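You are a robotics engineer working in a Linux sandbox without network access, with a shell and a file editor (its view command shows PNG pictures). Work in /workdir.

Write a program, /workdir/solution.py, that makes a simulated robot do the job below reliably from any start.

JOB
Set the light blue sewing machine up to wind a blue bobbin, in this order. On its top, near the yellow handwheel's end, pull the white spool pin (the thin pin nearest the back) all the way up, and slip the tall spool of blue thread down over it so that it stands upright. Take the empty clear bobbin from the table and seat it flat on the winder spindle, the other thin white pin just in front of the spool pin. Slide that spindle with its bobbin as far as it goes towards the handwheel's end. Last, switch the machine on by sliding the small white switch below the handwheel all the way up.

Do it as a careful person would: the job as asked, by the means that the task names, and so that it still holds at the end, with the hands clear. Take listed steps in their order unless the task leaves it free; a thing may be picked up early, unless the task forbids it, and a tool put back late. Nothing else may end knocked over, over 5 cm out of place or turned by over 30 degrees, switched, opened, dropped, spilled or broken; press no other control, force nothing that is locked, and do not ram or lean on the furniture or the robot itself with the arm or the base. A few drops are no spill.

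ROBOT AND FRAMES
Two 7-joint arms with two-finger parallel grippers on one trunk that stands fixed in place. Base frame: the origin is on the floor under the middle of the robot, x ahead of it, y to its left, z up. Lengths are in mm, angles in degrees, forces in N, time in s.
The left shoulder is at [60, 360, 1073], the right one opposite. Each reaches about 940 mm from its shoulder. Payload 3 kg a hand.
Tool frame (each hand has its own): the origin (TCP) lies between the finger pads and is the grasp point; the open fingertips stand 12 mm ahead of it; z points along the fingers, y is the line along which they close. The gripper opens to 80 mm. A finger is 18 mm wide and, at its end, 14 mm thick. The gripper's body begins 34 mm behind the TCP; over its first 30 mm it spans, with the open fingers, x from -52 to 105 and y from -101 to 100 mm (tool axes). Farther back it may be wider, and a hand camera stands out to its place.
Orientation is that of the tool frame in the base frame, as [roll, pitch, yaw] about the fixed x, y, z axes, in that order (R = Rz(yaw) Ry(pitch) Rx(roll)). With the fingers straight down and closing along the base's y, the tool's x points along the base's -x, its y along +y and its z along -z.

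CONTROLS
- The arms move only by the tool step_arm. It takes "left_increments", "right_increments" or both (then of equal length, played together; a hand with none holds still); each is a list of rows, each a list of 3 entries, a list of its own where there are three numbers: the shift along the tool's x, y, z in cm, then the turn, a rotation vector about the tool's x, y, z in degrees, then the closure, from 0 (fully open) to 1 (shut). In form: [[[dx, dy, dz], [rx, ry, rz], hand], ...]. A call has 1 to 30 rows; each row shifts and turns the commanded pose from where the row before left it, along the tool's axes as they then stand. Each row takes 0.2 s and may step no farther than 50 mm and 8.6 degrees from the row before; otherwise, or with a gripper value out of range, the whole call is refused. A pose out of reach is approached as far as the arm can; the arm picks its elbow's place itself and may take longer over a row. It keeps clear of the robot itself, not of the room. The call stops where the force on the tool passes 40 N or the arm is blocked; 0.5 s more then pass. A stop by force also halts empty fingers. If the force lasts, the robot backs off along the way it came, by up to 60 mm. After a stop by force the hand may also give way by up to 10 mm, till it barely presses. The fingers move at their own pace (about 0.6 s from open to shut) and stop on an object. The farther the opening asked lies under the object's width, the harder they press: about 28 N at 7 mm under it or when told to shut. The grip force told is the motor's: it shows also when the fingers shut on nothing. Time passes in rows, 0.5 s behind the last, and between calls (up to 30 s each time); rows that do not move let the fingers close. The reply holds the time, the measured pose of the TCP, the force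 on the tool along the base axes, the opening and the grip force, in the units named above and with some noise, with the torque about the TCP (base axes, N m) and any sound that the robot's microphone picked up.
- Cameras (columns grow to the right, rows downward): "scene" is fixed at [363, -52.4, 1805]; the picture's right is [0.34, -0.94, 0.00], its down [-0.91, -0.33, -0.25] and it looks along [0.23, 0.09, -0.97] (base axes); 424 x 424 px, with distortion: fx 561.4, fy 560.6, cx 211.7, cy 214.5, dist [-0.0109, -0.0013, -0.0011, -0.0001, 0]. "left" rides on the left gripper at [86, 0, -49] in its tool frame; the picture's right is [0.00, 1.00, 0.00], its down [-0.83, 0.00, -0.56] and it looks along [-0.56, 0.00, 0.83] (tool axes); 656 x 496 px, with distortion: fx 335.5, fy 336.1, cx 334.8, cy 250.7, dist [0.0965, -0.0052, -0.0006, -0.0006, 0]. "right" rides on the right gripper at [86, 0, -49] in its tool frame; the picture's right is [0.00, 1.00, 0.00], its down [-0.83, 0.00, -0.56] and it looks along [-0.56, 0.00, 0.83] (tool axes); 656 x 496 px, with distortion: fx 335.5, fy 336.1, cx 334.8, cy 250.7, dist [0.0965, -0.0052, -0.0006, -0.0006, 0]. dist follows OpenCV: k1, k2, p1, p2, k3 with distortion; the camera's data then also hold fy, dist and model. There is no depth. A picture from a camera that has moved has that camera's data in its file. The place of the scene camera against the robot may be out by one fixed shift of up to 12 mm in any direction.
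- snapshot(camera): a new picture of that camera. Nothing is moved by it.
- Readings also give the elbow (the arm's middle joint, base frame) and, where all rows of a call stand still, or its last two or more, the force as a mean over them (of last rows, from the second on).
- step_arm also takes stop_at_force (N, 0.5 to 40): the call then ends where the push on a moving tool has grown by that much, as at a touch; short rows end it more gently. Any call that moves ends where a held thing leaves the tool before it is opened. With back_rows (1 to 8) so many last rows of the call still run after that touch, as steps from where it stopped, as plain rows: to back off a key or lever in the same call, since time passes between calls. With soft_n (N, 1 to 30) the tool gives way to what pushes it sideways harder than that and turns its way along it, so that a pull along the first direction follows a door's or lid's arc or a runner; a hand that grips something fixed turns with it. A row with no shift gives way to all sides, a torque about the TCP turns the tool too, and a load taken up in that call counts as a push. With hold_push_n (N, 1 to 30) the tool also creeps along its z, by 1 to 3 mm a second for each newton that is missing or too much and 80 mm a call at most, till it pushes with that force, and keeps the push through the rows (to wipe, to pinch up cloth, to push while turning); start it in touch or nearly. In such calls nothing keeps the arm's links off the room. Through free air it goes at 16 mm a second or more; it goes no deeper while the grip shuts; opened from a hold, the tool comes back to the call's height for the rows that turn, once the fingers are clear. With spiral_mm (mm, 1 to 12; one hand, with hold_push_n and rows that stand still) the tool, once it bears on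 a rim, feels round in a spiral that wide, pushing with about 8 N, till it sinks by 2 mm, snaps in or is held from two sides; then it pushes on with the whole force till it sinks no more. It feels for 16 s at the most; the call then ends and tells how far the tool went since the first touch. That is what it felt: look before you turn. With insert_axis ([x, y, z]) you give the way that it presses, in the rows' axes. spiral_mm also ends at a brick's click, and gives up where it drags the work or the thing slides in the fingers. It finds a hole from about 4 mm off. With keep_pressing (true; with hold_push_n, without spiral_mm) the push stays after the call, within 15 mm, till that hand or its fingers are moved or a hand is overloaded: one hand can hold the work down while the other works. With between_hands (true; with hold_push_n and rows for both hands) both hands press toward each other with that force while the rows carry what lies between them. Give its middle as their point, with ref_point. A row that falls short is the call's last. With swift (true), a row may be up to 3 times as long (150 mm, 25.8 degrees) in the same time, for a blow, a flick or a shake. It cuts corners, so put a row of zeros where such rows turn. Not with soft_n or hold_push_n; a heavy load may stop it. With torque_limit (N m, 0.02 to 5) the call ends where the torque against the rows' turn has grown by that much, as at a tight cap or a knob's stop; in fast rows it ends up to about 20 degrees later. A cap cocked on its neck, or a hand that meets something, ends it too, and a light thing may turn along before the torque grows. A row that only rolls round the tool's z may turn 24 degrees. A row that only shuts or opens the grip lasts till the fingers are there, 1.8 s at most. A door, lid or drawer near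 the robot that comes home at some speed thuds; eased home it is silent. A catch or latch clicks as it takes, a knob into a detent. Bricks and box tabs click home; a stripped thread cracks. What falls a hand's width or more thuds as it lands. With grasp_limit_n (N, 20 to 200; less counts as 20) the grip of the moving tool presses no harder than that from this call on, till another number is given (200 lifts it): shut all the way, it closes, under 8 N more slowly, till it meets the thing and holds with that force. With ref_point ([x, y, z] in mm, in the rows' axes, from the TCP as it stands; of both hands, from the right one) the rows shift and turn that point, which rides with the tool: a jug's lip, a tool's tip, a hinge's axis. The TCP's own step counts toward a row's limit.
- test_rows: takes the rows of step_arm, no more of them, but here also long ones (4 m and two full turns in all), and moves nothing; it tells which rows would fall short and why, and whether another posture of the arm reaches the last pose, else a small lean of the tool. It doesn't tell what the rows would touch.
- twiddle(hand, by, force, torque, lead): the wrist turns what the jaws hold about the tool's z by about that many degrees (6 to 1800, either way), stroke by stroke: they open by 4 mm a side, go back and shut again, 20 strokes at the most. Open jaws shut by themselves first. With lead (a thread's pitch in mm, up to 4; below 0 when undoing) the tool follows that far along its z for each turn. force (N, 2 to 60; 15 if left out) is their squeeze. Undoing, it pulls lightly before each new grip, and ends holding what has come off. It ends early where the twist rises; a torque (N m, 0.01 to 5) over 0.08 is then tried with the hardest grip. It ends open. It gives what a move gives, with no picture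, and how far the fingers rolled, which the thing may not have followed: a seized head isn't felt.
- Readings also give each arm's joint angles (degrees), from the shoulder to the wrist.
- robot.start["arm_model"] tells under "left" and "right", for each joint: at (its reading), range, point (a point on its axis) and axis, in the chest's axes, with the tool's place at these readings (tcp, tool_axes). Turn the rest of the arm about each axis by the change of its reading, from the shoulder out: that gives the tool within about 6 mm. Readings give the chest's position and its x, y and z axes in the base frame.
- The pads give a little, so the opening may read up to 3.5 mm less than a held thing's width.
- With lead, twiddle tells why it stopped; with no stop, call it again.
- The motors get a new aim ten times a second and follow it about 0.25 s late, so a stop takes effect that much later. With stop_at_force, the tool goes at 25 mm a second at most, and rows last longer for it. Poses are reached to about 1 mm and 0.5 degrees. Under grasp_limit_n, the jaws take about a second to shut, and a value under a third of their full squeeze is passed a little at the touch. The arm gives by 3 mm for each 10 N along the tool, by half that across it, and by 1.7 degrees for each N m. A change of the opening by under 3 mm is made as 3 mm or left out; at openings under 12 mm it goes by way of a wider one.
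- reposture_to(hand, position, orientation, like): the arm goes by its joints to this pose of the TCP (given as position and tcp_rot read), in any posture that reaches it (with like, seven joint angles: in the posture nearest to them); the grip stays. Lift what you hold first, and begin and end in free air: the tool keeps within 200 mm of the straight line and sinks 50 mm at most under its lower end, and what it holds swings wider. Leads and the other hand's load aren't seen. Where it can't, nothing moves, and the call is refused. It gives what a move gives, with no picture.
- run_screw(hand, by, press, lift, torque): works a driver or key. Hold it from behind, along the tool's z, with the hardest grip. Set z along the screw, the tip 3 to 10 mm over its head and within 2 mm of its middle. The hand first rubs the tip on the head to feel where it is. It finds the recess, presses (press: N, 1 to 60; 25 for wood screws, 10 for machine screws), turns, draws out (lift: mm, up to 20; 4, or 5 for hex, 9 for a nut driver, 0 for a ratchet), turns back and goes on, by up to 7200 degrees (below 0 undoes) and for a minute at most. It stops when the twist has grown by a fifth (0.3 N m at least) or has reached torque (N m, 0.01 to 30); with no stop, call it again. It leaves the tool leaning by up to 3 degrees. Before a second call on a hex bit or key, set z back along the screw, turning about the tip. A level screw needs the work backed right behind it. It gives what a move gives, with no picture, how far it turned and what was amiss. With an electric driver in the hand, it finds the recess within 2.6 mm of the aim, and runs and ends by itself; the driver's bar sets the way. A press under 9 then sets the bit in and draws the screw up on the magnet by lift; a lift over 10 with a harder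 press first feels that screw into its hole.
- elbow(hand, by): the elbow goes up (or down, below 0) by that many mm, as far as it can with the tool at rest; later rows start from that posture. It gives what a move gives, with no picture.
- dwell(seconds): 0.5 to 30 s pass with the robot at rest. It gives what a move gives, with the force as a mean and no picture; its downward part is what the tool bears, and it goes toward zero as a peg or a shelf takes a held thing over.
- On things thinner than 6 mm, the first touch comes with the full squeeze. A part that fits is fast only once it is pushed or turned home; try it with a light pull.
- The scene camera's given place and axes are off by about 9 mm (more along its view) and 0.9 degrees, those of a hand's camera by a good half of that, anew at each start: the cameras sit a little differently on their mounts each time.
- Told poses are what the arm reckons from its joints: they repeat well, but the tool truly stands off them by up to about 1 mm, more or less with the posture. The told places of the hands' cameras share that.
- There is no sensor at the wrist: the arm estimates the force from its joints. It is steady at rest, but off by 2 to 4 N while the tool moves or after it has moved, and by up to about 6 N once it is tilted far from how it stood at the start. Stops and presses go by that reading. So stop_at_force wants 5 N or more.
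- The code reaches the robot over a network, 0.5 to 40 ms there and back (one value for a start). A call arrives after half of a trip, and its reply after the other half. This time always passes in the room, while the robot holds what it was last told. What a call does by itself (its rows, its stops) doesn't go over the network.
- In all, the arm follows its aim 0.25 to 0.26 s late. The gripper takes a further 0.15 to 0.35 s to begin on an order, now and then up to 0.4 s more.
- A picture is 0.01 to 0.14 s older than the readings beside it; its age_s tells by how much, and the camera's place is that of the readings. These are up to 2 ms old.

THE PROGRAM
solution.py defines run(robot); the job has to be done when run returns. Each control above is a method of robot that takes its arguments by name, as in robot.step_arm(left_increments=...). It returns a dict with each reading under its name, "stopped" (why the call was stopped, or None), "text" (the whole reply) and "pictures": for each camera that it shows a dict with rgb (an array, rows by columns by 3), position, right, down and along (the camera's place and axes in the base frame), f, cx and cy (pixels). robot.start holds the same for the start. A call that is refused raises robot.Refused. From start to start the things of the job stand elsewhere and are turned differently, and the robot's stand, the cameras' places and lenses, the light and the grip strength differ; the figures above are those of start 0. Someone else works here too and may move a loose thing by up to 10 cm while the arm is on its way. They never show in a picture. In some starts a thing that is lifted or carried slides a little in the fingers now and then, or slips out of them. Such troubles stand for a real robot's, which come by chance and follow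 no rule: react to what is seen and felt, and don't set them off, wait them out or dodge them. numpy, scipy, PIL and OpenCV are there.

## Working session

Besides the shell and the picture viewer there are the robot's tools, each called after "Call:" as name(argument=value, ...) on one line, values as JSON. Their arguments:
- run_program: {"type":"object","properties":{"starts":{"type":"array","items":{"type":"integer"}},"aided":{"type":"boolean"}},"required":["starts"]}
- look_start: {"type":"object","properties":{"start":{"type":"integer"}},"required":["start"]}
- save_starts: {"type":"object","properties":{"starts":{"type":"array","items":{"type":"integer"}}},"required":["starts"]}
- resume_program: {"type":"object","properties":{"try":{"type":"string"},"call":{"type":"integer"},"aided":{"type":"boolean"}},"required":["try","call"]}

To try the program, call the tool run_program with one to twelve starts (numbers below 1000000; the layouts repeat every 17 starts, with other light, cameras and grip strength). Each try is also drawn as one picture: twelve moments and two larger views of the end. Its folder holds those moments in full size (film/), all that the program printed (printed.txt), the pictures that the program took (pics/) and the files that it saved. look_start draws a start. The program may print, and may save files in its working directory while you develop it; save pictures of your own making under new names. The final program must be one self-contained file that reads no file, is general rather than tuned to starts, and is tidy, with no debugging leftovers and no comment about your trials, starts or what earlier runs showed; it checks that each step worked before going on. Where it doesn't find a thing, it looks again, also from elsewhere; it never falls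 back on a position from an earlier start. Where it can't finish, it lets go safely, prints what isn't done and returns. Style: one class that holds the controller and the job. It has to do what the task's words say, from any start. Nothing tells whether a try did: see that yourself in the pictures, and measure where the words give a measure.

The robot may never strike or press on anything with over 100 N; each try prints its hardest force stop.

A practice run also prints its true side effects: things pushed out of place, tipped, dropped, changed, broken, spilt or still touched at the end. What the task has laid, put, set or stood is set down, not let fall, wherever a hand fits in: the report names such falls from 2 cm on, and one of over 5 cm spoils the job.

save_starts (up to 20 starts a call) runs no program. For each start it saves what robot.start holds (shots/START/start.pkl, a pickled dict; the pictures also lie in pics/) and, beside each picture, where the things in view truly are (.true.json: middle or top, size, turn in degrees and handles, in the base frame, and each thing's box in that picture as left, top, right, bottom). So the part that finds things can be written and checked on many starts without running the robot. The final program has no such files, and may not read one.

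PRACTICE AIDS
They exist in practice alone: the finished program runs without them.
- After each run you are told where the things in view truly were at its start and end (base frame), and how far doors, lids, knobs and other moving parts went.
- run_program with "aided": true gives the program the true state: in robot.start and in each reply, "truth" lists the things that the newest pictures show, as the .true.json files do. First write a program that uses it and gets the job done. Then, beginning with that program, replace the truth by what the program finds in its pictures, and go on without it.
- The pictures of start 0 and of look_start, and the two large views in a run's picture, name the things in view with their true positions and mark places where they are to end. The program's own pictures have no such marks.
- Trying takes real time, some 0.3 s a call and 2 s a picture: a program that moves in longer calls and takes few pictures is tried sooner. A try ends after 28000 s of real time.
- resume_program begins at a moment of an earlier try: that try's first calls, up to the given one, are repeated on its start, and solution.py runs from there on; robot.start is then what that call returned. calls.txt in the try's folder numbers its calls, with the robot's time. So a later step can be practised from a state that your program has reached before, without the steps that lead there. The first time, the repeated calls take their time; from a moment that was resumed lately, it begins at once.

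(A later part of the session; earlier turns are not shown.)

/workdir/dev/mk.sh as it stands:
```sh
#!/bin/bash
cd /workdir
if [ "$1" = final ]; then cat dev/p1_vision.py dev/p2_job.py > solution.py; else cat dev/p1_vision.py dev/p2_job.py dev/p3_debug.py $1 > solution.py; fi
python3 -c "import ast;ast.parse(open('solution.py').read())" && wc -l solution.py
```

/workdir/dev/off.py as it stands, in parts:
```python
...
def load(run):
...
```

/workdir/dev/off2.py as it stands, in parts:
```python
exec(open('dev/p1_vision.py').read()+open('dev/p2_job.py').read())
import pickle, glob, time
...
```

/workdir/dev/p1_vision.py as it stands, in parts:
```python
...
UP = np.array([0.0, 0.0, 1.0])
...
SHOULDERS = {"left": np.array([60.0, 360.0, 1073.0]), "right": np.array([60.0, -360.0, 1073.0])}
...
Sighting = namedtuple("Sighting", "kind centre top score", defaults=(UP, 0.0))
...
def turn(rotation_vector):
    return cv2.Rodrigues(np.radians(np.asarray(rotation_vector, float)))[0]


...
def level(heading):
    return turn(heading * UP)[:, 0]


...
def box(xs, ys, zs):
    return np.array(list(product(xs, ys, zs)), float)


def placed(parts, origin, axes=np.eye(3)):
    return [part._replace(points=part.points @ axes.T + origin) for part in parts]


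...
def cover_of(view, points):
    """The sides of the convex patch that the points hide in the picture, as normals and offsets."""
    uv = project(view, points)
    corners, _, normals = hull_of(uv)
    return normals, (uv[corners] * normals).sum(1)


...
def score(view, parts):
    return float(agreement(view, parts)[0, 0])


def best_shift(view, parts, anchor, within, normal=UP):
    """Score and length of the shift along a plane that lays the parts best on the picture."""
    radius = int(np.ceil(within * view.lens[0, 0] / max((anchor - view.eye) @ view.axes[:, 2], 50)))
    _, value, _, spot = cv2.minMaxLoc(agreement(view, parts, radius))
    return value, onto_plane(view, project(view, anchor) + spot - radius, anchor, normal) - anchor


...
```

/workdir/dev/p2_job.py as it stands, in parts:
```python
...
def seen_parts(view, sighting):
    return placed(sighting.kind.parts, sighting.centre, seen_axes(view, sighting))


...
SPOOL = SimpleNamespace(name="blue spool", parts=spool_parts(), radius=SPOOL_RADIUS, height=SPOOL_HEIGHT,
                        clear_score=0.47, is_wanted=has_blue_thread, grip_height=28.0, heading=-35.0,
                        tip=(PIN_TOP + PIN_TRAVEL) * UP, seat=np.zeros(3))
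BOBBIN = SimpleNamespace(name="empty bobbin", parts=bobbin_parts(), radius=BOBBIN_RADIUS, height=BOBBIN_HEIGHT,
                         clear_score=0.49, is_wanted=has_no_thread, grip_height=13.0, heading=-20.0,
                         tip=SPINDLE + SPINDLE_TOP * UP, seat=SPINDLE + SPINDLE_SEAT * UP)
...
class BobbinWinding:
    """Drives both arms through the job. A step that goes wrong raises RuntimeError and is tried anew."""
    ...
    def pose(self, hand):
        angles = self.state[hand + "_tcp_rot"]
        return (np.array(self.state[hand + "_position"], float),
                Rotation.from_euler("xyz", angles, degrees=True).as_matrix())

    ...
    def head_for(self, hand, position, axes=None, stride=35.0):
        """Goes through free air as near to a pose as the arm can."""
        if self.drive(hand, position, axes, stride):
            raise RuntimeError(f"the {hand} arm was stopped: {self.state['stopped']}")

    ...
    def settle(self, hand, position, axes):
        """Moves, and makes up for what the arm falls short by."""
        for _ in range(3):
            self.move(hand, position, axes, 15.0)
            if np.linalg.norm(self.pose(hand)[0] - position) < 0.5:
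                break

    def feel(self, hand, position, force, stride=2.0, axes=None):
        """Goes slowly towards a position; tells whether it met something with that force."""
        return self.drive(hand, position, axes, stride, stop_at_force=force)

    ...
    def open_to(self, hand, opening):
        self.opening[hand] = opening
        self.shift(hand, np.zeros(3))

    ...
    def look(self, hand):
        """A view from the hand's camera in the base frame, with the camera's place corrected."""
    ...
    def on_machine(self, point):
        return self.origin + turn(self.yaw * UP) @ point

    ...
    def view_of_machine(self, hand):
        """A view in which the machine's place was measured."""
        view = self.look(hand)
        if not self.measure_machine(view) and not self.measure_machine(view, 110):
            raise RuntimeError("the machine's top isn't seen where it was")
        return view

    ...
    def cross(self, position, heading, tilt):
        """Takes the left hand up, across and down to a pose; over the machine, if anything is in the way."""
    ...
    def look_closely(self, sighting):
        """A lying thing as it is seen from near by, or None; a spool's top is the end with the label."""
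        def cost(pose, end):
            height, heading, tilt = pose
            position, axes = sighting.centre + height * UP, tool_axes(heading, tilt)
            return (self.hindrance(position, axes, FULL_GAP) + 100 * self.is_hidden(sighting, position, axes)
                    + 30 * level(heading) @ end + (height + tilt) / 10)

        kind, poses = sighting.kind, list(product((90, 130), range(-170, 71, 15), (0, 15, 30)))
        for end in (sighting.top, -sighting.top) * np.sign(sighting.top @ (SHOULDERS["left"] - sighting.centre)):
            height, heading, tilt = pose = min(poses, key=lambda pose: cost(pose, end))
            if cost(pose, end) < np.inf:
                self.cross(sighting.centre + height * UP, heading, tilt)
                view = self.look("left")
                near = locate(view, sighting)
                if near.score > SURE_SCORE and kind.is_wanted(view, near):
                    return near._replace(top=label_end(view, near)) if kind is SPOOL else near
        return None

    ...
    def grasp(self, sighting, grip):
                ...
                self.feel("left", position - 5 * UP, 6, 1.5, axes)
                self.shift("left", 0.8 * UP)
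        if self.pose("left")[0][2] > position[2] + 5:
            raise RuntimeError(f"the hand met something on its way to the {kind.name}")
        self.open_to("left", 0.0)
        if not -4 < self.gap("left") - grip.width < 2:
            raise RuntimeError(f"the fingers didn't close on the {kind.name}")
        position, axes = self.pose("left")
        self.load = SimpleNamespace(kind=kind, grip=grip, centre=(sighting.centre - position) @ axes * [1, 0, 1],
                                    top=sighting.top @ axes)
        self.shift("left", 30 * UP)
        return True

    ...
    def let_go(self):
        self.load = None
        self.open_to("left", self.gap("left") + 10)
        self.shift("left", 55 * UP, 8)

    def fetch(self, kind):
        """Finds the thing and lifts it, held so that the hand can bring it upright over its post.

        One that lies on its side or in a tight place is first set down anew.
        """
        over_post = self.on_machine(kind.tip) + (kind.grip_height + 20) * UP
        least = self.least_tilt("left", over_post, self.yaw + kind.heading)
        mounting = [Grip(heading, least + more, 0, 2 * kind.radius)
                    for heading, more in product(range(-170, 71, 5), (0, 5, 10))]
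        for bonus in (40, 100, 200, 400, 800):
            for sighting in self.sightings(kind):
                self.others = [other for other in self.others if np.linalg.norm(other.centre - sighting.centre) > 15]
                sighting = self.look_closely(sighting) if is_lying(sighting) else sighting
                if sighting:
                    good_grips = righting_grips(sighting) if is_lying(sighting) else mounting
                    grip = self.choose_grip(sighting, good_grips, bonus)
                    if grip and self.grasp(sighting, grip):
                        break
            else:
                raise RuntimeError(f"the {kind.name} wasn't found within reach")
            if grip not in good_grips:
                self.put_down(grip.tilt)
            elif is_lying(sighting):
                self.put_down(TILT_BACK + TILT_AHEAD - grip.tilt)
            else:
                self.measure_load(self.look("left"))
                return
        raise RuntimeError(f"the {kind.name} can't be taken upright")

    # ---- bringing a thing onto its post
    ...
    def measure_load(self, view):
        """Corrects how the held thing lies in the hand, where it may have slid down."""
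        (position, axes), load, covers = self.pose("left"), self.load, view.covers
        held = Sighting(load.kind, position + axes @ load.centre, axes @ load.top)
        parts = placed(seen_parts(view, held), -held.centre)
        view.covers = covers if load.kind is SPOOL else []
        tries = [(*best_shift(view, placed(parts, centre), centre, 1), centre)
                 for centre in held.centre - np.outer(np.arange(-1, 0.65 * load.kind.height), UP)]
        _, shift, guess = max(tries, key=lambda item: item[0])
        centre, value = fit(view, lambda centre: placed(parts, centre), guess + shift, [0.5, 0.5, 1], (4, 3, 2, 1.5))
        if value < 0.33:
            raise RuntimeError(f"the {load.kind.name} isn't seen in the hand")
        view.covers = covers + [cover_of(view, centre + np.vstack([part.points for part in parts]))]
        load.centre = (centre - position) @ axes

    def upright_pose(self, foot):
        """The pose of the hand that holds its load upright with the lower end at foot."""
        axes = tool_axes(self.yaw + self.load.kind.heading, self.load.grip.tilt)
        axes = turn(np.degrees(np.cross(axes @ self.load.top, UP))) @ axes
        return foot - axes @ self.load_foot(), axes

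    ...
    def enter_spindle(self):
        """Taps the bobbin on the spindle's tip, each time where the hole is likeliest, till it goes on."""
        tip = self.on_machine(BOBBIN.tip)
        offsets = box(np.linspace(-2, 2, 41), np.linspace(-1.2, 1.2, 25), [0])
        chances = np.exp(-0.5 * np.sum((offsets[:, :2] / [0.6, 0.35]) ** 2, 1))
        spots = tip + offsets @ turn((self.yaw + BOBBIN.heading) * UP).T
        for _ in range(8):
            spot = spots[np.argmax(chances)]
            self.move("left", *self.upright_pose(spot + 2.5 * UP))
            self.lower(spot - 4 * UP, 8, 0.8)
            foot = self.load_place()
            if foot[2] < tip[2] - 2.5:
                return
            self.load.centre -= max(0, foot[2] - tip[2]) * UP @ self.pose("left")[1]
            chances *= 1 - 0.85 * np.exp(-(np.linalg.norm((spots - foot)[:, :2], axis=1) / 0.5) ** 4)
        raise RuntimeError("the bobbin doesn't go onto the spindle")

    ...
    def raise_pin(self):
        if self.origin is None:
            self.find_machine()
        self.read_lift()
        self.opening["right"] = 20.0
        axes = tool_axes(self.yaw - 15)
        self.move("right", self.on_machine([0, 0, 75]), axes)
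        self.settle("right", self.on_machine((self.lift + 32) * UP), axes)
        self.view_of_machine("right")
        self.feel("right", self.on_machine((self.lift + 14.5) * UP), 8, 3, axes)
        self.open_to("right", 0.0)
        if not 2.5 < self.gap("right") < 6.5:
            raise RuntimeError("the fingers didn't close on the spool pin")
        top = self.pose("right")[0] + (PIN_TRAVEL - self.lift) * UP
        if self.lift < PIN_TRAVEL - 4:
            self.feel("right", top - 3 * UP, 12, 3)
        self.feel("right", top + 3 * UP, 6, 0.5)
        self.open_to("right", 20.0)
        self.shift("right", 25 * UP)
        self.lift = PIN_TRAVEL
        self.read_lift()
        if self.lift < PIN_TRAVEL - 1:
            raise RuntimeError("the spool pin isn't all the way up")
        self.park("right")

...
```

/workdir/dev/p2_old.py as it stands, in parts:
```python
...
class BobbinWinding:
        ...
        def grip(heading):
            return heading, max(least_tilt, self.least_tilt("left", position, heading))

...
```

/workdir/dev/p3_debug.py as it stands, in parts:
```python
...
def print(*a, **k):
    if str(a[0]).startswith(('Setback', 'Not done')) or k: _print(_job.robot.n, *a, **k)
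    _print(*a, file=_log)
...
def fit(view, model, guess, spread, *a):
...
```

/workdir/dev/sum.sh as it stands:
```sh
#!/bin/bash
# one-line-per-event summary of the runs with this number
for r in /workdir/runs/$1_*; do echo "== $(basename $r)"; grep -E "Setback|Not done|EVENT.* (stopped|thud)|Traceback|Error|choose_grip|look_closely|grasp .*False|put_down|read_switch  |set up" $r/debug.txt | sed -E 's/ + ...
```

View /workdir/dev/a.png

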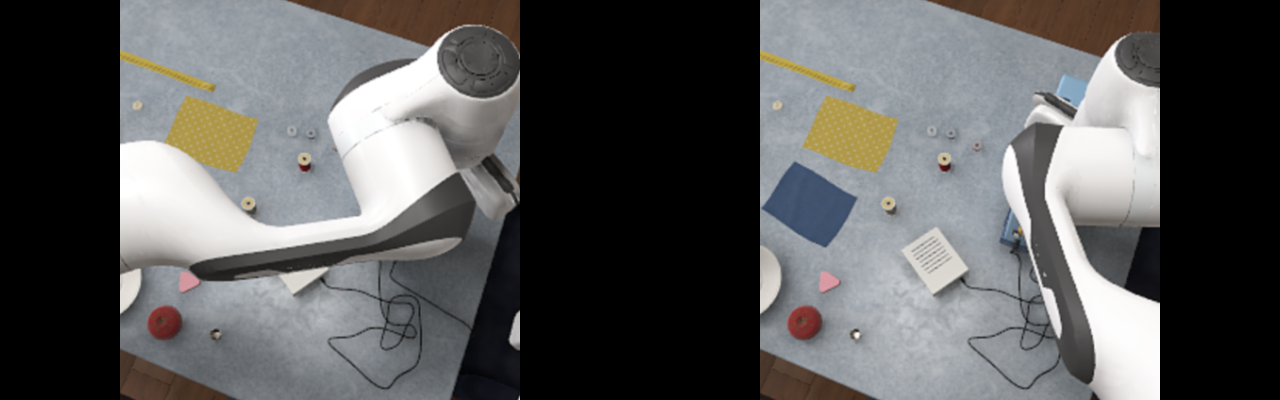

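```bash
cd /workdir; python3 -c "
import numpy as np
try: print((np.ones(3),-np.ones(3))*np.sign(-2.0))
except Exception as e: print('ERR',e)"
python3 - <<'E'
p='dev/p2_job.py'; s=open(p).read()
def rep(a,b):
    global s
    assert s.count(a)==1,(s.count(a),a); s=s.replace(a,b)
rep("""        for end in (sighting.top, -sighting.top) * np.sign(sighting.top @ (SHOULDERS["left"] - sighting.centre)):
""","""        for end in sorted((sighting.top, -sighting.top), key=lambda end: end @ (sighting.centre - SHOULDERS["left"])):
""")
rep("""        self.load = SimpleNamespace(kind=kind, grip=grip, centre=(sighting.centre - position) @ axes * [1, 0, 1],
                                    top=sighting.top @ axes)
""","""        centre = (sighting.centre - position) @ axes * [1, 0, 1]
        self.load = SimpleNamespace(kind=kind, grip=grip, top=sighting.top @ axes, centre=centre, taken_at=centre)
""")
rep('''        """Corrects how the held thing lies in the hand, where it may have slid down."""
        (position, axes), load, covers = self.pose("left"), self.load, view.covers
        held = Sighting(load.kind, position + axes @ load.centre, axes @ load.top)
        parts = placed(seen_parts(view, held), -held.centre)
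        view.covers = covers if load.kind is SPOOL else []
        tries = [(*best_shift(view, placed(parts, centre), centre, 1), centre)
                 for centre in held.centre - np.outer(np.arange(-1, 0.65 * load.kind.height), UP)]
        _, shift, guess = max(tries, key=lambda item: item[0])
        centre, value = fit(view, lambda centre: placed(parts, centre), guess + shift, [0.5, 0.5, 1], (4, 3, 2, 1.5))
        if value < 0.33:
            raise RuntimeError(f"the {load.kind.name} isn't seen in the hand")
        view.covers = covers + [cover_of(view, centre + np.vstack([part.points for part in parts]))]
        load.centre = (centre - position) @ axes
''','''        """Corrects how the held thing lies in the hand; tells how far it has slid down there."""
        (position, axes), load, covers = self.pose("left"), self.load, view.covers
        held = Sighting(load.kind, position + axes @ load.taken_at, axes @ load.top)
        parts, ways = seen_parts(view, held), np.array([np.cross(axes[:, 1], UP), axes[:, 1], -UP])

        def model(values):
            return placed(parts, values @ ways)

        view.covers = covers if load.kind is SPOOL else []
        shifts = box([0], [-0.5, 0, 0.5], np.arange(-1, 0.7 * load.kind.height, 0.5))
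        guess = max(shifts, key=lambda shift: score(view, model(shift)))
        values, value = fit(view, model, guess, [0.5, 1, 1], (3, 2, 1.5))
        if value < 0.3:
            raise RuntimeError(f"the {load.kind.name} isn't seen in the hand")
        view.covers = covers + [cover_of(view, np.vstack([part.points for part in model(values)]))]
        load.centre = load.taken_at + values @ ways @ axes
        return values[2]
''')
rep("""            else:
                self.measure_load(self.look("left"))
                return
""","""            elif self.measure_load(self.look("left")) > kind.height / 2:
                self.feel("left", self.aims["left"] - 35 * UP, 6, 1.5)
                self.let_go()
            else:
                return
""")
rep("""        One that lies on its side or in a tight place is first set down anew.
""","""        One that lies on its side, stands in a tight place or is barely held is first set down anew.
""")
rep("""        self.settle("right", self.on_machine((self.lift + 32) * UP), axes)
        self.view_of_machine("right")
""","""        if self.feel("right", self.on_machine((self.lift + 32) * UP), 8, 5, axes):
            raise RuntimeError("something is in the way over the spool pin")
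        self.view_of_machine("right")
""")
rep("""            self.load.centre -= max(0, foot[2] - tip[2]) * UP @ self.pose("left")[1]
""","""            self.load.centre = self.load.centre - max(0, foot[2] - tip[2]) * UP @ self.pose("left")[1]
""")
open(p,'w').write(s)
E
cat dev/x3.py
```

```text
ERR can't multiply sequence by non-int of type 'numpy.float64'

def _main(j):
    j.start_up(); j.find_machine(); j.read_lift(); j.park('right')
    s = next(j.sightings(BOBBIN))
    j.others = [o for o in j.others if np.linalg.norm(o.centre - s.centre) > 15]
    good = [Grip(h, 30, 0, 20.1) for h in range(-170, 71, 5)]
    g = j.choose_grip(s, good, 1000)
    j.grasp(s, g); j.put_down(-45)
    p = j.pose('left')[0]; print('PUT', p)
    j.rise('left', 950)
    for off, h in (((0, 0), 190), ((0, 0), 310), ((-100, 60), 310), ((60, -90), 310), ((-80, -80), 190), ((20, 100), 190)):
        j.others = []
        j.scan(np.array([p[0] + off[0], p[1] + off[1], 750]), h, BOBBIN)
    for hd in (0, -45, -90, 45):
        j.cross(np.array([p[0], p[1], 850]), hd, 0); j.look('left')
```

```bash
cd /workdir; cat > dev/x4.py <<'E'

_dropped = set()
_line_up = BobbinWinding.line_up
def line_up(self):
    kind = self.load.kind
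    if kind.name not in _dropped and kind.name[0] in _WHICH:
        _dropped.add(kind.name)
        rng = np.random.default_rng(int(abs(sum(self.robot.start['left_position']) * 10)) + len(_dropped) + _SEED)
        goal, _ = self.upright_pose(self.on_machine(kind.tip) + 35 * UP)
        start = self.pose('left')[0]; top = np.append(start[:2], goal[2]); t = rng.uniform(0.4, 1.5)
        if t < 1:
            self.head_for('left', start + t * (top - start)); way = 50 * UP
        else:
            self.head_for('left', top); self.head_for('left', top + (t - 1) * (goal - top)); way = 50 * (goal - top) / np.linalg.norm(goal - top)
        print('EVENT test thud', t, self.pose('left')[0])
        self.opening['left'] = self.load.grip.width + 5
        self.shift('left', way, 12)
        self.open_to('left', 0.0)
    return _line_up(self)
BobbinWinding.line_up = line_up
BobbinWinding.slide_winder = BobbinWinding.switch_on = lambda self: None
_WHICH, _SEED = 'be', 0
E
dev/mk.sh dev/x4.py
```

```text
1354 solution.py
```

Call:
run_program(starts=[0,1,2,3,5,6,8,9])

```text
start 0: the program ran to its end; ended at 321 s after 204 calls; force stops 0; side effects: bobbin empty was dropped, not set down; spool blue was dropped, not set down; power switch was not taken as far as it goes; picture: runs/017_start0/film.png
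truly, at the start (base frame, mm): spool pin middle [650.0, -117.0, 978.0], slid to -0.0 (shut 0.0, open 32.0); thread spool middle [645.0, 151.0, 772.0], turned 108.0 degrees; spool pin seat top [650.0, -117.0, 986.0], turned -180.0 degrees; empty bobbin middle [745.0, 207.0, 756.0], turned 53.0 degrees; winder spindle seat top [630.0, -94.0, 990.0], turned -180.0 degrees; power switch middle [587.0, -59.0, 853.0], slid to -0.0 (shut 0.0, open 10.0); winder spindle middle [630.0, -94.0, 995.0], turned to -0.0 degrees (shut 0.0, open 360.0); handwheel middle [580.0, -87.0, 940.0], turned to -0.0 degrees (shut 0.0, open 360.0); stitch dial middle [726.0, -30.0, 947.0], turned to 40.0 degrees (shut 0.0, open 280.0); sewing machine middle [727.0, -87.0, 875.0], turned -180.0 degrees; power plug middle [580.0, -107.0, 802.0], turned -90.0 degrees; pedal plug middle [582.0, -65.0, 809.0], turned -90.0 degrees; reverse lever middle [645.0, -37.0, 851.0], slid to -0.0 (shut 0.0, open 12.0); tension dial middle [783.0, -46.0, 954.0], turned to 80.0 degrees (shut 0.0, open 160.0); presser foot lever middle [799.0, -159.0, 885.0], turned to -0.0 degrees (shut 0.0, open 55.0); thread spool middle [575.0, 190.0, 772.0], turned 180.0 degrees
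truly, at the end (base frame, mm): spool pin middle [650.0, -117.0, 1010.0], slid to 32.0 (shut 0.0, open 32.0); thread spool middle [650.0, -117.0, 1008.0], turned 35.0 degrees; spool pin seat top [650.0, -117.0, 986.0], turned -180.0 degrees; empty bobbin middle [629.0, -94.0, 996.0], turned 98.0 degrees; winder spindle seat top [630.0, -94.0, 990.0], turned -180.0 degrees; power switch middle [587.0, -59.0, 853.0], slid to -0.0 (shut 0.0, open 10.0); winder spindle middle [630.0, -94.0, 995.0], turned to 0.3 degrees (shut 0.0, open 360.0); handwheel middle [580.0, -87.0, 940.0], turned to -0.0 degrees (shut 0.0, open 360.0); button dish middle [340.0, 390.0, 760.0], turned -180.0 degrees
truly, parts that move: spool pin slides from 0 (shut) to 32 (open) mm: -0 at the start, -0 to 32 on the way, 32 at the end; power switch slides from 0 (shut) to 10 (open) mm: -0 at the start, -0 to -0 on the way, -0 at the end; winder spindle turns from 0 (shut) to 360 (open) degrees: -0 at the start, -0 to 0.3 on the way, 0.3 at the end; handwheel turns from 0 (shut) to 360 (open) degrees: -0 at the start, -0 to -0 on the way, -0 at the end; stitch dial turns from 0 (shut) to 280 (open) degrees: 40 at the start, 40 to 40 on the way, 40 at the end; reverse lever slides from 0 (shut) to 12 (open) mm: -0 at the start, -0 to -0 on the way, -0 at the end; tension dial turns from 0 (shut) to 160 (open) degrees: 80 at the start, 80 to 80 on the way, 80 at the end; presser foot lever turns from 0 (shut) to 55 (open) degrees: -0 at the start, -0 to -0 on the way, -0 at the end
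73 Setback: the blue spool slipped out
135 Setback: the empty bobbin slipped out

start 1: the program ran to its end; ended at 250 s after 171 calls; force stops 0; side effects: spool blue was dropped, not set down; bobbin empty was dropped, not set down; power switch was not taken as far as it goes; picture: runs/017_start1/film.png
truly, at the start (base frame, mm): spool pin middle [650.0, -217.0, 978.0], slid to -0.0 (shut 0.0, open 32.0); thread spool middle [638.0, 41.0, 772.0], turned -25.0 degrees; spool pin seat top [650.0, -217.0, 986.0], turned -180.0 degrees; empty bobbin middle [746.0, 101.0, 756.0], turned 38.0 degrees; winder spindle seat top [630.0, -194.0, 990.0], turned -180.0 degrees; power switch middle [587.0, -159.0, 853.0], slid to -0.0 (shut 0.0, open 10.0); winder spindle middle [630.0, -194.0, 995.0], turned to -0.0 degrees (shut 0.0, open 360.0); handwheel middle [580.0, -187.0, 940.0], turned to -0.0 degrees (shut 0.0, open 360.0); stitch dial middle [726.0, -130.0, 947.0], turned to 40.0 degrees (shut 0.0, open 280.0); sewing machine middle [727.0, -187.0, 875.0], turned -180.0 degrees; tension dial middle [783.0, -146.0, 954.0], turned to 80.0 degrees (shut 0.0, open 160.0); presser foot lever middle [799.0, -259.0, 885.0], turned to -0.0 degrees (shut 0.0, open 55.0); reverse lever middle [645.0, -137.0, 851.0], slid to -0.0 (shut 0.0, open 12.0); power plug middle [580.0, -207.0, 802.0], turned -90.0 degrees; pedal plug middle [582.0, -165.0, 809.0], turned -90.0 degrees
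truly, at the end (base frame, mm): spool pin middle [650.0, -217.0, 1010.0], slid to 32.0 (shut 0.0, open 32.0); thread spool middle [650.0, -217.0, 1008.0], turned 26.0 degrees; spool pin seat top [650.0, -217.0, 986.0], turned 180.0 degrees; empty bobbin middle [629.0, -194.0, 996.0], turned 92.0 degrees; winder spindle seat top [630.0, -194.0, 990.0], turned 180.0 degrees; power switch middle [587.0, -159.0, 853.0], slid to -0.0 (shut 0.0, open 10.0); winder spindle middle [630.0, -194.0, 995.0], turned to 1.8 degrees (shut 0.0, open 360.0); handwheel middle [580.0, -187.0, 940.0], turned to 0.0 degrees (shut 0.0, open 360.0); stitch dial middle [726.0, -130.0, 947.0], turned to 40.0 degrees (shut 0.0, open 280.0); power plug middle [580.0, -207.0, 802.0], turned -90.0 degrees; sewing machine middle [727.0, -187.0, 875.0], turned 180.0 degrees
truly, parts that move: spool pin slides from 0 (shut) to 32 (open) mm: -0 at the start, -0 to 32 on the way, 32 at the end; power switch slides from 0 (shut) to 10 (open) mm: -0 at the start, -0 to -0 on the way, -0 at the end; winder spindle turns from 0 (shut) to 360 (open) degrees: -0 at the start, -0 to 1.8 on the way, 1.8 at the end; handwheel turns from 0 (shut) to 360 (open) degrees: -0 at the start, -0 to -0 on the way, 0 at the end; stitch dial turns from 0 (shut) to 280 (open) degrees: 40 at the start, 40 to 40 on the way, 40 at the end; tension dial turns from 0 (shut) to 160 (open) degrees: 80 at the start, 80 to 80 on the way, 80 at the end; presser foot lever turns from 0 (shut) to 55 (open) degrees: -0 at the start, -0 to -0 on the way, -0 at the end; reverse lever slides from 0 (shut) to 12 (open) mm: -0 at the start, -0 to -0 on the way, -0 at the end
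65 Setback: the blue spool slipped out
128 Setback: the empty bobbin slipped out

start 2: the program ran to its end; ended at 285 s after 184 calls; force stops 0; side effects: bobbin empty was dropped, not set down; spool blue was dropped, not set down; power switch was not taken as far as it goes; picture: runs/017_start2/film.png
truly, at the start (base frame, mm): spool pin middle [650.0, -217.0, 978.0], slid to -0.0 (shut 0.0, open 32.0); thread spool middle [635.0, 50.0, 772.0], turned -180.0 degrees; spool pin seat top [650.0, -217.0, 986.0], turned -180.0 degrees; empty bobbin middle [747.0, 117.0, 756.0], turned -45.0 degrees; winder spindle seat top [630.0, -194.0, 990.0], turned -180.0 degrees; power switch middle [587.0, -159.0, 853.0], slid to -0.0 (shut 0.0, open 10.0); winder spindle middle [630.0, -194.0, 995.0], turned to -0.0 degrees (shut 0.0, open 360.0); handwheel middle [580.0, -187.0, 940.0], turned to -0.0 degrees (shut 0.0, open 360.0); stitch dial middle [726.0, -130.0, 947.0], turned to 40.0 degrees (shut 0.0, open 280.0); tension dial middle [783.0, -146.0, 954.0], turned to 80.0 degrees (shut 0.0, open 160.0); reverse lever middle [645.0, -137.0, 851.0], slid to -0.0 (shut 0.0, open 12.0); thread spool middle [575.0, 90.0, 772.0], turned 180.0 degrees; sewing machine middle [727.0, -187.0, 875.0], turned -180.0 degrees; pedal tread middle [509.0, -33.0, 772.0], turned to -0.0 degrees (shut 0.0, open 7.0)
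truly, at the end (base frame, mm): spool pin middle [650.0, -217.0, 1010.0], slid to 31.9 (shut 0.0, open 32.0); thread spool middle [649.0, -218.0, 1008.0], turned 151.0 degrees; spool pin seat top [650.0, -217.0, 986.0], turned -180.0 degrees; empty bobbin middle [630.0, -194.0, 996.0], turned -6.0 degrees; winder spindle seat top [630.0, -194.0, 990.0], turned -180.0 degrees; power switch middle [587.0, -159.0, 853.0], slid to -0.0 (shut 0.0, open 10.0); winder spindle middle [630.0, -194.0, 995.0], turned to -6.3 degrees (shut 0.0, open 360.0); handwheel middle [580.0, -187.0, 940.0], turned to -0.0 degrees (shut 0.0, open 360.0); stitch dial middle [726.0, -130.0, 947.0], turned to 40.0 degrees (shut 0.0, open 280.0); power plug middle [580.0, -207.0, 802.0], turned -90.0 degrees; sewing machine middle [727.0, -187.0, 875.0], turned -180.0 degrees
truly, parts that move: spool pin slides from 0 (shut) to 32 (open) mm: -0 at the start, -0 to 32 on the way, 31.9 at the end; power switch slides from 0 (shut) to 10 (open) mm: -0 at the start, -0 to -0 on the way, -0 at the end; winder spindle turns from 0 (shut) to 360 (open) degrees: -0 at the start, -6.3 to -0 on the way, -6.3 at the end; handwheel turns from 0 (shut) to 360 (open) degrees: -0 at the start, -0 to -0 on the way, -0 at the end; stitch dial turns from 0 (shut) to 280 (open) degrees: 40 at the start, 40 to 40 on the way, 40 at the end; tension dial turns from 0 (shut) to 160 (open) degrees: 80 at the start, 80 to 80 on the way, 80 at the end; reverse lever slides from 0 (shut) to 12 (open) mm: -0 at the start, -0 to -0 on the way, -0 at the end; pedal tread turns from 0 (shut) to 7 (open) degrees: -0 at the start, -0 to -0 on the way, -0 at the end
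64 Setback: the blue spool slipped out
127 Setback: the empty bobbin slipped out

start 3: the program ran to its end; ended at 290 s after 189 calls; force stops 0; side effects: bobbin empty was dropped, not set down; spool blue was dropped, not set down; power switch was not taken as far as it goes; picture: runs/017_start3/film.png
truly, at the start (base frame, mm): spool pin middle [650.0, -167.0, 978.0], slid to -0.0 (shut 0.0, open 32.0); thread spool middle [618.0, 111.0, 772.0], turned -97.0 degrees; spool pin seat top [650.0, -167.0, 986.0], turned 180.0 degrees; empty bobbin middle [768.0, 159.0, 756.0], turned -176.0 degrees; winder spindle seat top [630.0, -144.0, 990.0], turned 180.0 degrees; power switch middle [587.0, -109.0, 853.0], slid to -0.0 (shut 0.0, open 10.0); winder spindle middle [630.0, -144.0, 995.0], turned to -0.0 degrees (shut 0.0, open 360.0); handwheel middle [580.0, -137.0, 940.0], turned to -0.0 degrees (shut 0.0, open 360.0); stitch dial middle [726.0, -81.0, 947.0], turned to 40.0 degrees (shut 0.0, open 280.0); sewing machine middle [727.0, -137.0, 875.0], turned 180.0 degrees; power plug middle [580.0, -157.0, 802.0], turned -90.0 degrees; reverse lever middle [644.0, -87.0, 851.0], slid to -0.0 (shut 0.0, open 12.0); pedal plug middle [582.0, -115.0, 809.0], turned -90.0 degrees; pedal tread middle [509.0, 17.0, 772.0], turned to -0.0 degrees (shut 0.0, open 7.0); thread spool middle [575.0, 140.0, 772.0], turned 180.0 degrees; presser foot lever middle [799.0, -209.0, 885.0], turned to -0.0 degrees (shut 0.0, open 55.0)
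truly, at the end (base frame, mm): thread spool middle [650.0, -166.0, 1008.0], turned -41.0 degrees; spool pin seat top [650.0, -167.0, 986.0], turned 180.0 degrees; empty bobbin middle [630.0, -144.0, 996.0], turned -125.0 degrees; winder spindle seat top [630.0, -144.0, 990.0], turned 180.0 degrees; power switch middle [587.0, -109.0, 853.0], slid to -0.0 (shut 0.0, open 10.0); winder spindle middle [630.0, -144.0, 995.0], turned to -5.1 degrees (shut 0.0, open 360.0); handwheel middle [580.0, -137.0, 940.0], turned to -0.0 degrees (shut 0.0, open 360.0); button dish middle [340.0, 340.0, 760.0], turned 180.0 degrees
truly, parts that move: spool pin slides from 0 (shut) to 32 (open) mm: -0 at the start, -0 to 32 on the way, 32 at the end; power switch slides from 0 (shut) to 10 (open) mm: -0 at the start, -0 to -0 on the way, -0 at the end; winder spindle turns from 0 (shut) to 360 (open) degrees: -0 at the start, -5.2 to -0 on the way, -5.1 at the end; handwheel turns from 0 (shut) to 360 (open) degrees: -0 at the start, -0 to -0 on the way, -0 at the end; stitch dial turns from 0 (shut) to 280 (open) degrees: 40 at the start, 40 to 40 on the way, 40 at the end; reverse lever slides from 0 (shut) to 12 (open) mm: -0 at the start, -0 to -0 on the way, -0 at the end; pedal tread turns from 0 (shut) to 7 (open) degrees: -0 at the start, -0 to -0 on the way, -0 at the end; presser foot lever turns from 0 (shut) to 55 (open) degrees: -0 at the start, -0 to -0 on the way, -0 at the end
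71 Setback: the blue spool slipped out
134 Setback: the empty bobbin slipped out

start 5: the program ran to its end; ended at 294 s after 189 calls; force stops 0; side effects: bobbin empty was dropped, not set down; spool blue was dropped, not set down; power switch was not taken as far as it goes; picture: runs/017_start5/film.png
truly, at the start (base frame, mm): spool pin middle [700.0, -167.0, 978.0], slid to -0.0 (shut 0.0, open 32.0); thread spool middle [671.0, 109.0, 772.0], turned -144.0 degrees; spool pin seat top [700.0, -167.0, 986.0], turned -180.0 degrees; empty bobbin middle [799.0, 128.0, 756.0], turned 141.0 degrees; winder spindle seat top [680.0, -144.0, 990.0], turned -180.0 degrees; power switch middle [637.0, -109.0, 853.0], slid to -0.0 (shut 0.0, open 10.0); winder spindle middle [680.0, -144.0, 995.0], turned to -0.0 degrees (shut 0.0, open 360.0); stitch dial middle [776.0, -80.0, 947.0], turned to 40.0 degrees (shut 0.0, open 280.0); tension dial middle [833.0, -96.0, 954.0], turned to 80.0 degrees (shut 0.0, open 160.0); handwheel middle [630.0, -137.0, 940.0], turned to -0.0 degrees (shut 0.0, open 360.0); reverse lever middle [695.0, -87.0, 851.0], slid to -0.0 (shut 0.0, open 12.0); thread spool middle [625.0, 140.0, 772.0], turned 180.0 degrees; sewing machine middle [777.0, -137.0, 875.0], turned -180.0 degrees; thread spool middle [750.0, 75.0, 772.0], turned -180.0 degrees; pedal tread middle [559.0, 17.0, 772.0], turned to -0.0 degrees (shut 0.0, open 7.0); pedal plug middle [632.0, -115.0, 809.0], turned -90.0 degrees
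truly, at the end (base frame, mm): spool pin middle [700.0, -167.0, 1010.0], slid to 32.0 (shut 0.0, open 32.0); thread spool middle [700.0, -167.0, 1008.0], turned -140.0 degrees; spool pin seat top [700.0, -167.0, 986.0], turned -180.0 degrees; empty bobbin middle [679.0, -144.0, 996.0], turned -154.0 degrees; winder spindle seat top [680.0, -144.0, 990.0], turned -180.0 degrees; power switch middle [637.0, -109.0, 853.0], slid to -0.0 (shut 0.0, open 10.0); winder spindle middle [680.0, -144.0, 995.0], turned to -4.6 degrees (shut 0.0, open 360.0); handwheel middle [630.0, -137.0, 940.0], turned to 0.0 degrees (shut 0.0, open 360.0); button dish middle [390.0, 340.0, 760.0], turned -180.0 degrees
truly, parts that move: spool pin slides from 0 (shut) to 32 (open) mm: -0 at the start, -0 to 32 on the way, 32 at the end; power switch slides from 0 (shut) to 10 (open) mm: -0 at the start, -0 to -0 on the way, -0 at the end; winder spindle turns from 0 (shut) to 360 (open) degrees: -0 at the start, -4.8 to -0 on the way, -4.6 at the end; stitch dial turns from 0 (shut) to 280 (open) degrees: 40 at the start, 40 to 40 on the way, 40 at the end; tension dial turns from 0 (shut) to 160 (open) degrees: 80 at the start, 80 to 80 on the way, 80 at the end; handwheel turns from 0 (shut) to 360 (open) degrees: -0 at the start, -0 to -0 on the way, 0 at the end; reverse lever slides from 0 (shut) to 12 (open) mm: -0 at the start, -0 to -0 on the way, -0 at the end; pedal tread turns from 0 (shut) to 7 (open) degrees: -0 at the start, -0 to -0 on the way, -0 at the end
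71 Setback: the blue spool slipped out
133 Setback: the empty bobbin slipped out

start 6: the program ran to its end; ended at 262 s after 177 calls; force stops 0; side effects: spool blue was dropped, not set down; bobbin empty was dropped, not set down; power switch was not taken as far as it goes; picture: runs/017_start6/film.png
truly, at the start (base frame, mm): spool pin middle [650.0, -117.0, 978.0], slid to -0.0 (shut 0.0, open 32.0); thread spool middle [635.0, 150.0, 772.0], turned 180.0 degrees; spool pin seat top [650.0, -117.0, 986.0], turned 180.0 degrees; empty bobbin middle [742.0, 214.0, 756.0], turned 108.0 degrees; winder spindle seat top [630.0, -94.0, 990.0], turned 180.0 degrees; power switch middle [587.0, -59.0, 853.0], slid to -0.0 (shut 0.0, open 10.0); winder spindle middle [630.0, -94.0, 995.0], turned to -0.0 degrees (shut 0.0, open 360.0); handwheel middle [580.0, -87.0, 940.0], turned to -0.0 degrees (shut 0.0, open 360.0); sewing machine middle [727.0, -87.0, 875.0], turned 180.0 degrees; stitch dial middle [726.0, -31.0, 947.0], turned to 40.0 degrees (shut 0.0, open 280.0); presser foot lever middle [799.0, -159.0, 885.0], turned to -0.0 degrees (shut 0.0, open 55.0); power plug middle [580.0, -107.0, 802.0], turned -90.0 degrees; tension dial middle [783.0, -46.0, 954.0], turned to 80.0 degrees (shut 0.0, open 160.0); pedal plug middle [582.0, -65.0, 809.0], turned -90.0 degrees; reverse lever middle [644.0, -37.0, 851.0], slid to -0.0 (shut 0.0, open 12.0)
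truly, at the end (base frame, mm): spool pin middle [650.0, -117.0, 1010.0], slid to 32.0 (shut 0.0, open 32.0); thread spool middle [650.0, -117.0, 1008.0], turned 168.0 degrees; spool pin seat top [650.0, -117.0, 986.0], turned 180.0 degrees; empty bobbin middle [630.0, -95.0, 996.0], turned 17.0 degrees; winder spindle seat top [630.0, -94.0, 990.0], turned 180.0 degrees; power switch middle [587.0, -59.0, 853.0], slid to -0.0 (shut 0.0, open 10.0); winder spindle middle [630.0, -94.0, 995.0], turned to 17.6 degrees (shut 0.0, open 360.0); handwheel middle [580.0, -87.0, 940.0], turned to 0.0 degrees (shut 0.0, open 360.0); button dish middle [340.0, 390.0, 760.0], turned 180.0 degrees; denim patch middle [527.0, 346.0, 751.0], its own corners [[599.0, 418.0, 751.0], [482.0, 432.0, 753.0], [458.0, 277.0, 751.0], [575.0, 262.0, 751.0]], 100% lying open
truly, parts that move: spool pin slides from 0 (shut) to 32 (open) mm: -0 at the start, -0 to 32 on the way, 32 at the end; power switch slides from 0 (shut) to 10 (open) mm: -0 at the start, -0 to -0 on the way, -0 at the end; winder spindle turns from 0 (shut) to 360 (open) degrees: -0 at the start, -0.5 to 25.9 on the way, 17.6 at the end; handwheel turns from 0 (shut) to 360 (open) degrees: -0 at the start, -0 to -0 on the way, 0 at the end; stitch dial turns from 0 (shut) to 280 (open) degrees: 40 at the start, 40 to 40 on the way, 40 at the end; presser foot lever turns from 0 (shut) to 55 (open) degrees: -0 at the start, -0 to -0 on the way, -0 at the end; tension dial turns from 0 (shut) to 160 (open) degrees: 80 at the start, 80 to 80 on the way, 80 at the end; reverse lever slides from 0 (shut) to 12 (open) mm: -0 at the start, -0 to -0 on the way, -0 at the end
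64 Setback: the blue spool slipped out
128 Setback: the empty bobbin slipped out

start 8: the program ran to its end; ended at 306 s after 200 calls; force stops 0; side effects: spool blue was dropped, not set down; bobbin empty was dropped, not set down; power switch was not taken as far as it goes; picture: runs/017_start8/film.png
truly, at the start (base frame, mm): spool pin middle [650.0, -117.0, 978.0], slid to -0.0 (shut 0.0, open 32.0); thread spool middle [635.0, 150.0, 772.0], turned 180.0 degrees; spool pin seat top [650.0, -117.0, 986.0], turned 180.0 degrees; empty bobbin middle [765.0, 199.0, 756.0], turned 158.0 degrees; winder spindle seat top [630.0, -94.0, 990.0], turned 180.0 degrees; power switch middle [587.0, -59.0, 853.0], slid to -0.0 (shut 0.0, open 10.0); winder spindle middle [630.0, -94.0, 995.0], turned to -0.0 degrees (shut 0.0, open 360.0); handwheel middle [580.0, -87.0, 940.0], turned to -0.0 degrees (shut 0.0, open 360.0); stitch dial middle [726.0, -31.0, 947.0], turned to 40.0 degrees (shut 0.0, open 280.0); tension dial middle [783.0, -46.0, 954.0], turned to 80.0 degrees (shut 0.0, open 160.0); thread spool middle [575.0, 190.0, 772.0], turned 180.0 degrees; sewing machine middle [727.0, -87.0, 875.0], turned 180.0 degrees; presser foot lever middle [799.0, -159.0, 885.0], turned to -0.0 degrees (shut 0.0, open 55.0); reverse lever middle [644.0, -37.0, 851.0], slid to -0.0 (shut 0.0, open 12.0)
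truly, at the end (base frame, mm): spool pin middle [650.0, -117.0, 1010.0], slid to 32.0 (shut 0.0, open 32.0); thread spool middle [650.0, -118.0, 1008.0], turned 167.0 degrees; spool pin seat top [650.0, -117.0, 986.0], turned 180.0 degrees; empty bobbin middle [630.0, -95.0, 996.0], turned -153.0 degrees; winder spindle seat top [630.0, -94.0, 990.0], turned 180.0 degrees; power switch middle [587.0, -59.0, 853.0], slid to -0.0 (shut 0.0, open 10.0); winder spindle middle [630.0, -94.0, 995.0], turned to -2.4 degrees (shut 0.0, open 360.0); handwheel middle [580.0, -87.0, 940.0], turned to -0.0 degrees (shut 0.0, open 360.0); button dish middle [340.0, 390.0, 760.0], turned 180.0 degrees
truly, parts that move: spool pin slides from 0 (shut) to 32 (open) mm: -0 at the start, -0 to 32 on the way, 32 at the end; power switch slides from 0 (shut) to 10 (open) mm: -0 at the start, -0 to -0 on the way, -0 at the end; winder spindle turns from 0 (shut) to 360 (open) degrees: -0 at the start, -2.6 to -0 on the way, -2.4 at the end; handwheel turns from 0 (shut) to 360 (open) degrees: -0 at the start, -0 to -0 on the way, -0 at the end; stitch dial turns from 0 (shut) to 280 (open) degrees: 40 at the start, 40 to 40 on the way, 40 at the end; tension dial turns from 0 (shut) to 160 (open) degrees: 80 at the start, 80 to 80 on the way, 80 at the end; presser foot lever turns from 0 (shut) to 55 (open) degrees: -0 at the start, -0 to -0 on the way, -0 at the end; reverse lever slides from 0 (shut) to 12 (open) mm: -0 at the start, -0 to -0 on the way, -0 at the end
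64 Setback: the blue spool slipped out
131 Setback: the empty bobbin slipped out

start 9: the program ran to its end; ended at 257 s after 169 calls; force stops 0; side effects: spool blue was dropped, not set down; bobbin empty was dropped, not set down; power switch was not taken as far as it goes; picture: runs/017_start9/film.png
truly, at the start (base frame, mm): spool pin middle [650.0, -167.0, 978.0], slid to -0.0 (shut 0.0, open 32.0); thread spool middle [635.0, 100.0, 772.0], turned -180.0 degrees; spool pin seat top [650.0, -167.0, 986.0], turned -180.0 degrees; empty bobbin middle [767.0, 130.0, 756.0], turned -74.0 degrees; winder spindle seat top [630.0, -144.0, 990.0], turned -180.0 degrees; power switch middle [587.0, -109.0, 853.0], slid to -0.0 (shut 0.0, open 10.0); winder spindle middle [630.0, -144.0, 995.0], turned to -0.0 degrees (shut 0.0, open 360.0); handwheel middle [580.0, -137.0, 940.0], turned to -0.0 degrees (shut 0.0, open 360.0); stitch dial middle [726.0, -80.0, 947.0], turned to 40.0 degrees (shut 0.0, open 280.0); tension dial middle [783.0, -96.0, 954.0], turned to 80.0 degrees (shut 0.0, open 160.0); reverse lever middle [645.0, -87.0, 851.0], slid to -0.0 (shut 0.0, open 12.0); thread spool middle [575.0, 140.0, 772.0], turned 180.0 degrees; thread spool middle [700.0, 75.0, 772.0], turned -180.0 degrees; sewing machine middle [727.0, -137.0, 875.0], turned -180.0 degrees; power plug middle [580.0, -157.0, 802.0], turned -90.0 degrees; wound bobbin middle [770.0, 90.0, 756.0], turned -180.0 degrees
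truly, at the end (base frame, mm): thread spool middle [650.0, -166.0, 1008.0], turned 169.0 degrees; spool pin seat top [650.0, -167.0, 986.0], turned -180.0 degrees; empty bobbin middle [630.0, -144.0, 996.0], turned -4.0 degrees; winder spindle seat top [630.0, -144.0, 990.0], turned -180.0 degrees; power switch middle [587.0, -109.0, 853.0], slid to -0.0 (shut 0.0, open 10.0); winder spindle middle [630.0, -144.0, 995.0], turned to -0.2 degrees (shut 0.0, open 360.0); handwheel middle [580.0, -137.0, 940.0], turned to 0.0 degrees (shut 0.0, open 360.0); button dish middle [340.0, 340.0, 760.0], turned -180.0 degrees
truly, parts that move: spool pin slides from 0 (shut) to 32 (open) mm: -0 at the start, -0 to 32 on the way, 32 at the end; power switch slides from 0 (shut) to 10 (open) mm: -0 at the start, -0 to -0 on the way, -0 at the end; winder spindle turns from 0 (shut) to 360 (open) degrees: -0 at the start, -1 to -0 on the way, -0.2 at the end; handwheel turns from 0 (shut) to 360 (open) degrees: -0 at the start, -0 to -0 on the way, 0 at the end; stitch dial turns from 0 (shut) to 280 (open) degrees: 40 at the start, 40 to 40 on the way, 40 at the end; tension dial turns from 0 (shut) to 160 (open) degrees: 80 at the start, 80 to 80 on the way, 80 at the end; reverse lever slides from 0 (shut) to 12 (open) mm: -0 at the start, -0 to -0 on the way, -0 at the end; presser foot lever turns from 0 (shut) to 55 (open) degrees: -0 at the start, -0 to -0 on the way, -0 at the end
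64 Setback: the blue spool slipped out
126 Setback: the empty bobbin slipped out
```

```bash
cd /workdir; dev/sum.sh 017; for r in runs/017_*; do echo -n "$r taps: "; grep -c " 8 0.80 " $r/debug.txt; done
```

```text
== 017_start0
48  b(646,151,772 0.87) 40 -> (h-20 t2 b0 w26) |52 grasp b(646,151,772 0.87) (h-20 t2 b0 w26) -> False |56  b(679,216,772 0.88) 40 -> (h65 t2 b0 w26) |EVENT test thud 1.3049216914754482 [ 670.7 114.4 1093.4]| 72 step_arm EVENT thud None|Setback: the blue spool slipped out|82  b(669,92,772 0.88) 40 -> (h35 t2 b0 w26) |118  e(745,208,756 0.60) 40 -> (h-65 t0 b0 w20) |EVENT test thud 0.9253046622395174 [ 745.1 208.3 1036.2]|134 step_arm EVENT thud None|Setback: the empty bobbin slipped out|155 look_closely e(541,77,760 L66 0.67) |167 look_closely e(539,67,760 L61 0.62) |171  e(741,208,756 0.75) 40 -> (h-65 t0 b0 w20) |The machine is set up to wind the bobbin.|
== 017_start1
48  b(638,41,772 0.86) 40 -> (h-5 t20 b0 w26) |EVENT test thud 1.390686426055332 [ 641.7 -60.2 1092.4]| 64 step_arm EVENT thud None|Setback: the blue spool slipped out|74  b(642,-75,773 0.85) 40 -> (h-85 t20 b0 w26) |110  e(744,100,757 0.56) 40 -> (h15 t10 b0 w20) |EVENT test thud 1.3560844477875247 [ 705.2 -4.1 1057.6]|127 step_arm EVENT thud None|Setback: the empty bobbin slipped out|138  e(693,-28,757 0.65) 40 -> (h-75 t10 b0 w20) |The machine is set up to wind the bobbin.|
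== 017_start2
48  b(635,50,772 0.85) 40 -> (h-5 t20 b0 w26) |EVENT test thud 0.5652552174043419 [634.9 51.4 970.7]| 63 step_arm EVENT thud None|Setback: the blue spool slipped out|74  b(637,51,772 0.84) 40 -> (h-5 t20 b0 w26) |110  e(745,117,756 0.60) 40 -> (h-60 t9 b0 w20) |EVENT test thud 0.8789392086106484 [ 745.6 117.7 1025.1]|126 step_arm EVENT thud None|Setback: the empty bobbin slipped out|145 look_closely e(741,116,761 L15 0.65) |150  e(746,117,756 0.74) 40 -> (h-60 t9 b0 w20) |The machine is set up to wind the bobbin.|
== 017_start3
54  b(618,112,772 0.73) 40 -> (h-15 t10 b0 w26) |EVENT test thud 1.4777832566612643 [ 633.3 -21. 1093. ]| 70 step_arm EVENT thud None|Setback: the blue spool slipped out|81  b(632,-41,771 0.87) 40 -> (h-90 t20 b0 w26) |117  e(767,160,756 0.58) 40 -> (h-70 t0 b0 w20) |EVENT test thud 0.8546956392679547 [ 766.6 159. 1016.6]|133 step_arm EVENT thud None|Setback: the empty bobbin slipped out|152 look_closely e(761,158,760 L12 0.60) |157  e(766,159,756 0.74) 40 -> (h-70 t0 b0 w20) |The machine is set up to wind the bobbin.|
== 017_start5
54  b(671,109,773 0.81) 40 -> (h-15 t21 b0 w26) |EVENT test thud 1.2236316458147058 [ 678.1 46.4 1093.5]| 70 step_arm EVENT thud None|Setback: the blue spool slipped out|80  b(680,22,772 0.85) 40 -> (h-40 t20 b0 w26) |116  e(797,128,756 0.63) 40 -> (h-85 t10 b0 w20) |EVENT test thud 0.5127928341596658 [799.1 127.6 929. ]|132 step_arm EVENT thud None|Setback: the empty bobbin slipped out|151 look_closely e(799,125,760 L-177 0.63) |156  e(805,125,756 0.73) 40 -> (h-85 t10 b0 w20) |The machine is set up to wind the bobbin.|
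== 017_start6
48  b(634,150,772 0.85) 40 -> (h-20 t2 b0 w26) |EVENT test thud 0.4924830926390245 [633.9 149.5 948.3]| 63 step_arm EVENT thud None|Setback: the blue spool slipped out|74  b(634,149,772 0.85) 40 -> (h-20 t2 b0 w26) |110  e(740,213,756 0.55) 40 -> (h-60 t0 b0 w20) |EVENT test thud 1.3276532020559584 [ 704. 113.1 1055.3]|127 step_arm EVENT thud None|Setback: the empty bobbin slipped out|138  e(696,97,756 0.67) 40 -> (h70 t5 b0 w20) |The machine is set up to wind the bobbin.|
== 017_start8
48  b(636,150,772 0.84) 40 -> (h-20 t3 b0 w26) |EVENT test thud 0.41014899609574185 [634.9 149. 924.2]| 63 step_arm EVENT thud None|Setback: the blue spool slipped out|74  b(635,148,772 0.83) 40 -> (h-20 t2 b0 w26) |113  e(766,199,755 0.64) 40 -> (h0 t0 b0 w20) |EVENT test thud 1.1007012327773587 [ 751.9 169.7 1055.4]|130 step_arm EVENT thud None|Setback: the empty bobbin slipped out|151 look_closely e(537,67,759 L61 0.68) |163 look_closely e(541,76,759 L66 0.65) |167  e(686,165,755 0.84) 40 -> (h-70 t10 b0 w20) |The machine is set up to wind the bobbin.|
== 017_start9
48  b(636,100,772 0.83) 40 -> (h-20 t10 b0 w26) |EVENT test thud 0.8780291073165846 [ 634.8 99.3 1059.2]| 63 step_arm EVENT thud None|Setback: the blue spool slipped out|73  b(634,98,773 0.82) 40 -> (h-25 t10 b0 w26) |109  e(767,130,757 0.62) 40 -> (h-90 t0 b0 w20) |EVENT test thud 0.7680705809519944 [766.2 130.2 994.8]|125 step_arm EVENT thud None|Setback: the empty bobbin slipped out|136  e(764,131,757 0.61) 40 -> (h-90 t0 b0 w20) |The machine is set up to wind the bobbin.|
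runs/017_start0 taps: 1
runs/017_start1 taps: 1
runs/017_start2 taps: 2
runs/017_start3 taps: 1
runs/017_start5 taps: 1
runs/017_start6 taps: 4
runs/017_start8 taps: 1
runs/017_start9 taps: 1
```

```bash
cd /workdir; python3 - <<'E'
p='dev/x4.py'; s=open(p).read()
s=s.replace("""        print('EVENT test thud'""","""        P, R = self.pose('left'); lean = rng.uniform(25, 50) if kind is BOBBIN else rng.uniform(15, 35)
        self.head_for('left', P, turn(lean * level(rng.uniform(0, 360))) @ R)
        print('EVENT test thud'""")
open(p,'w').write(s)
E
dev/mk.sh dev/x4.py
```

```text
1356 solution.py
```

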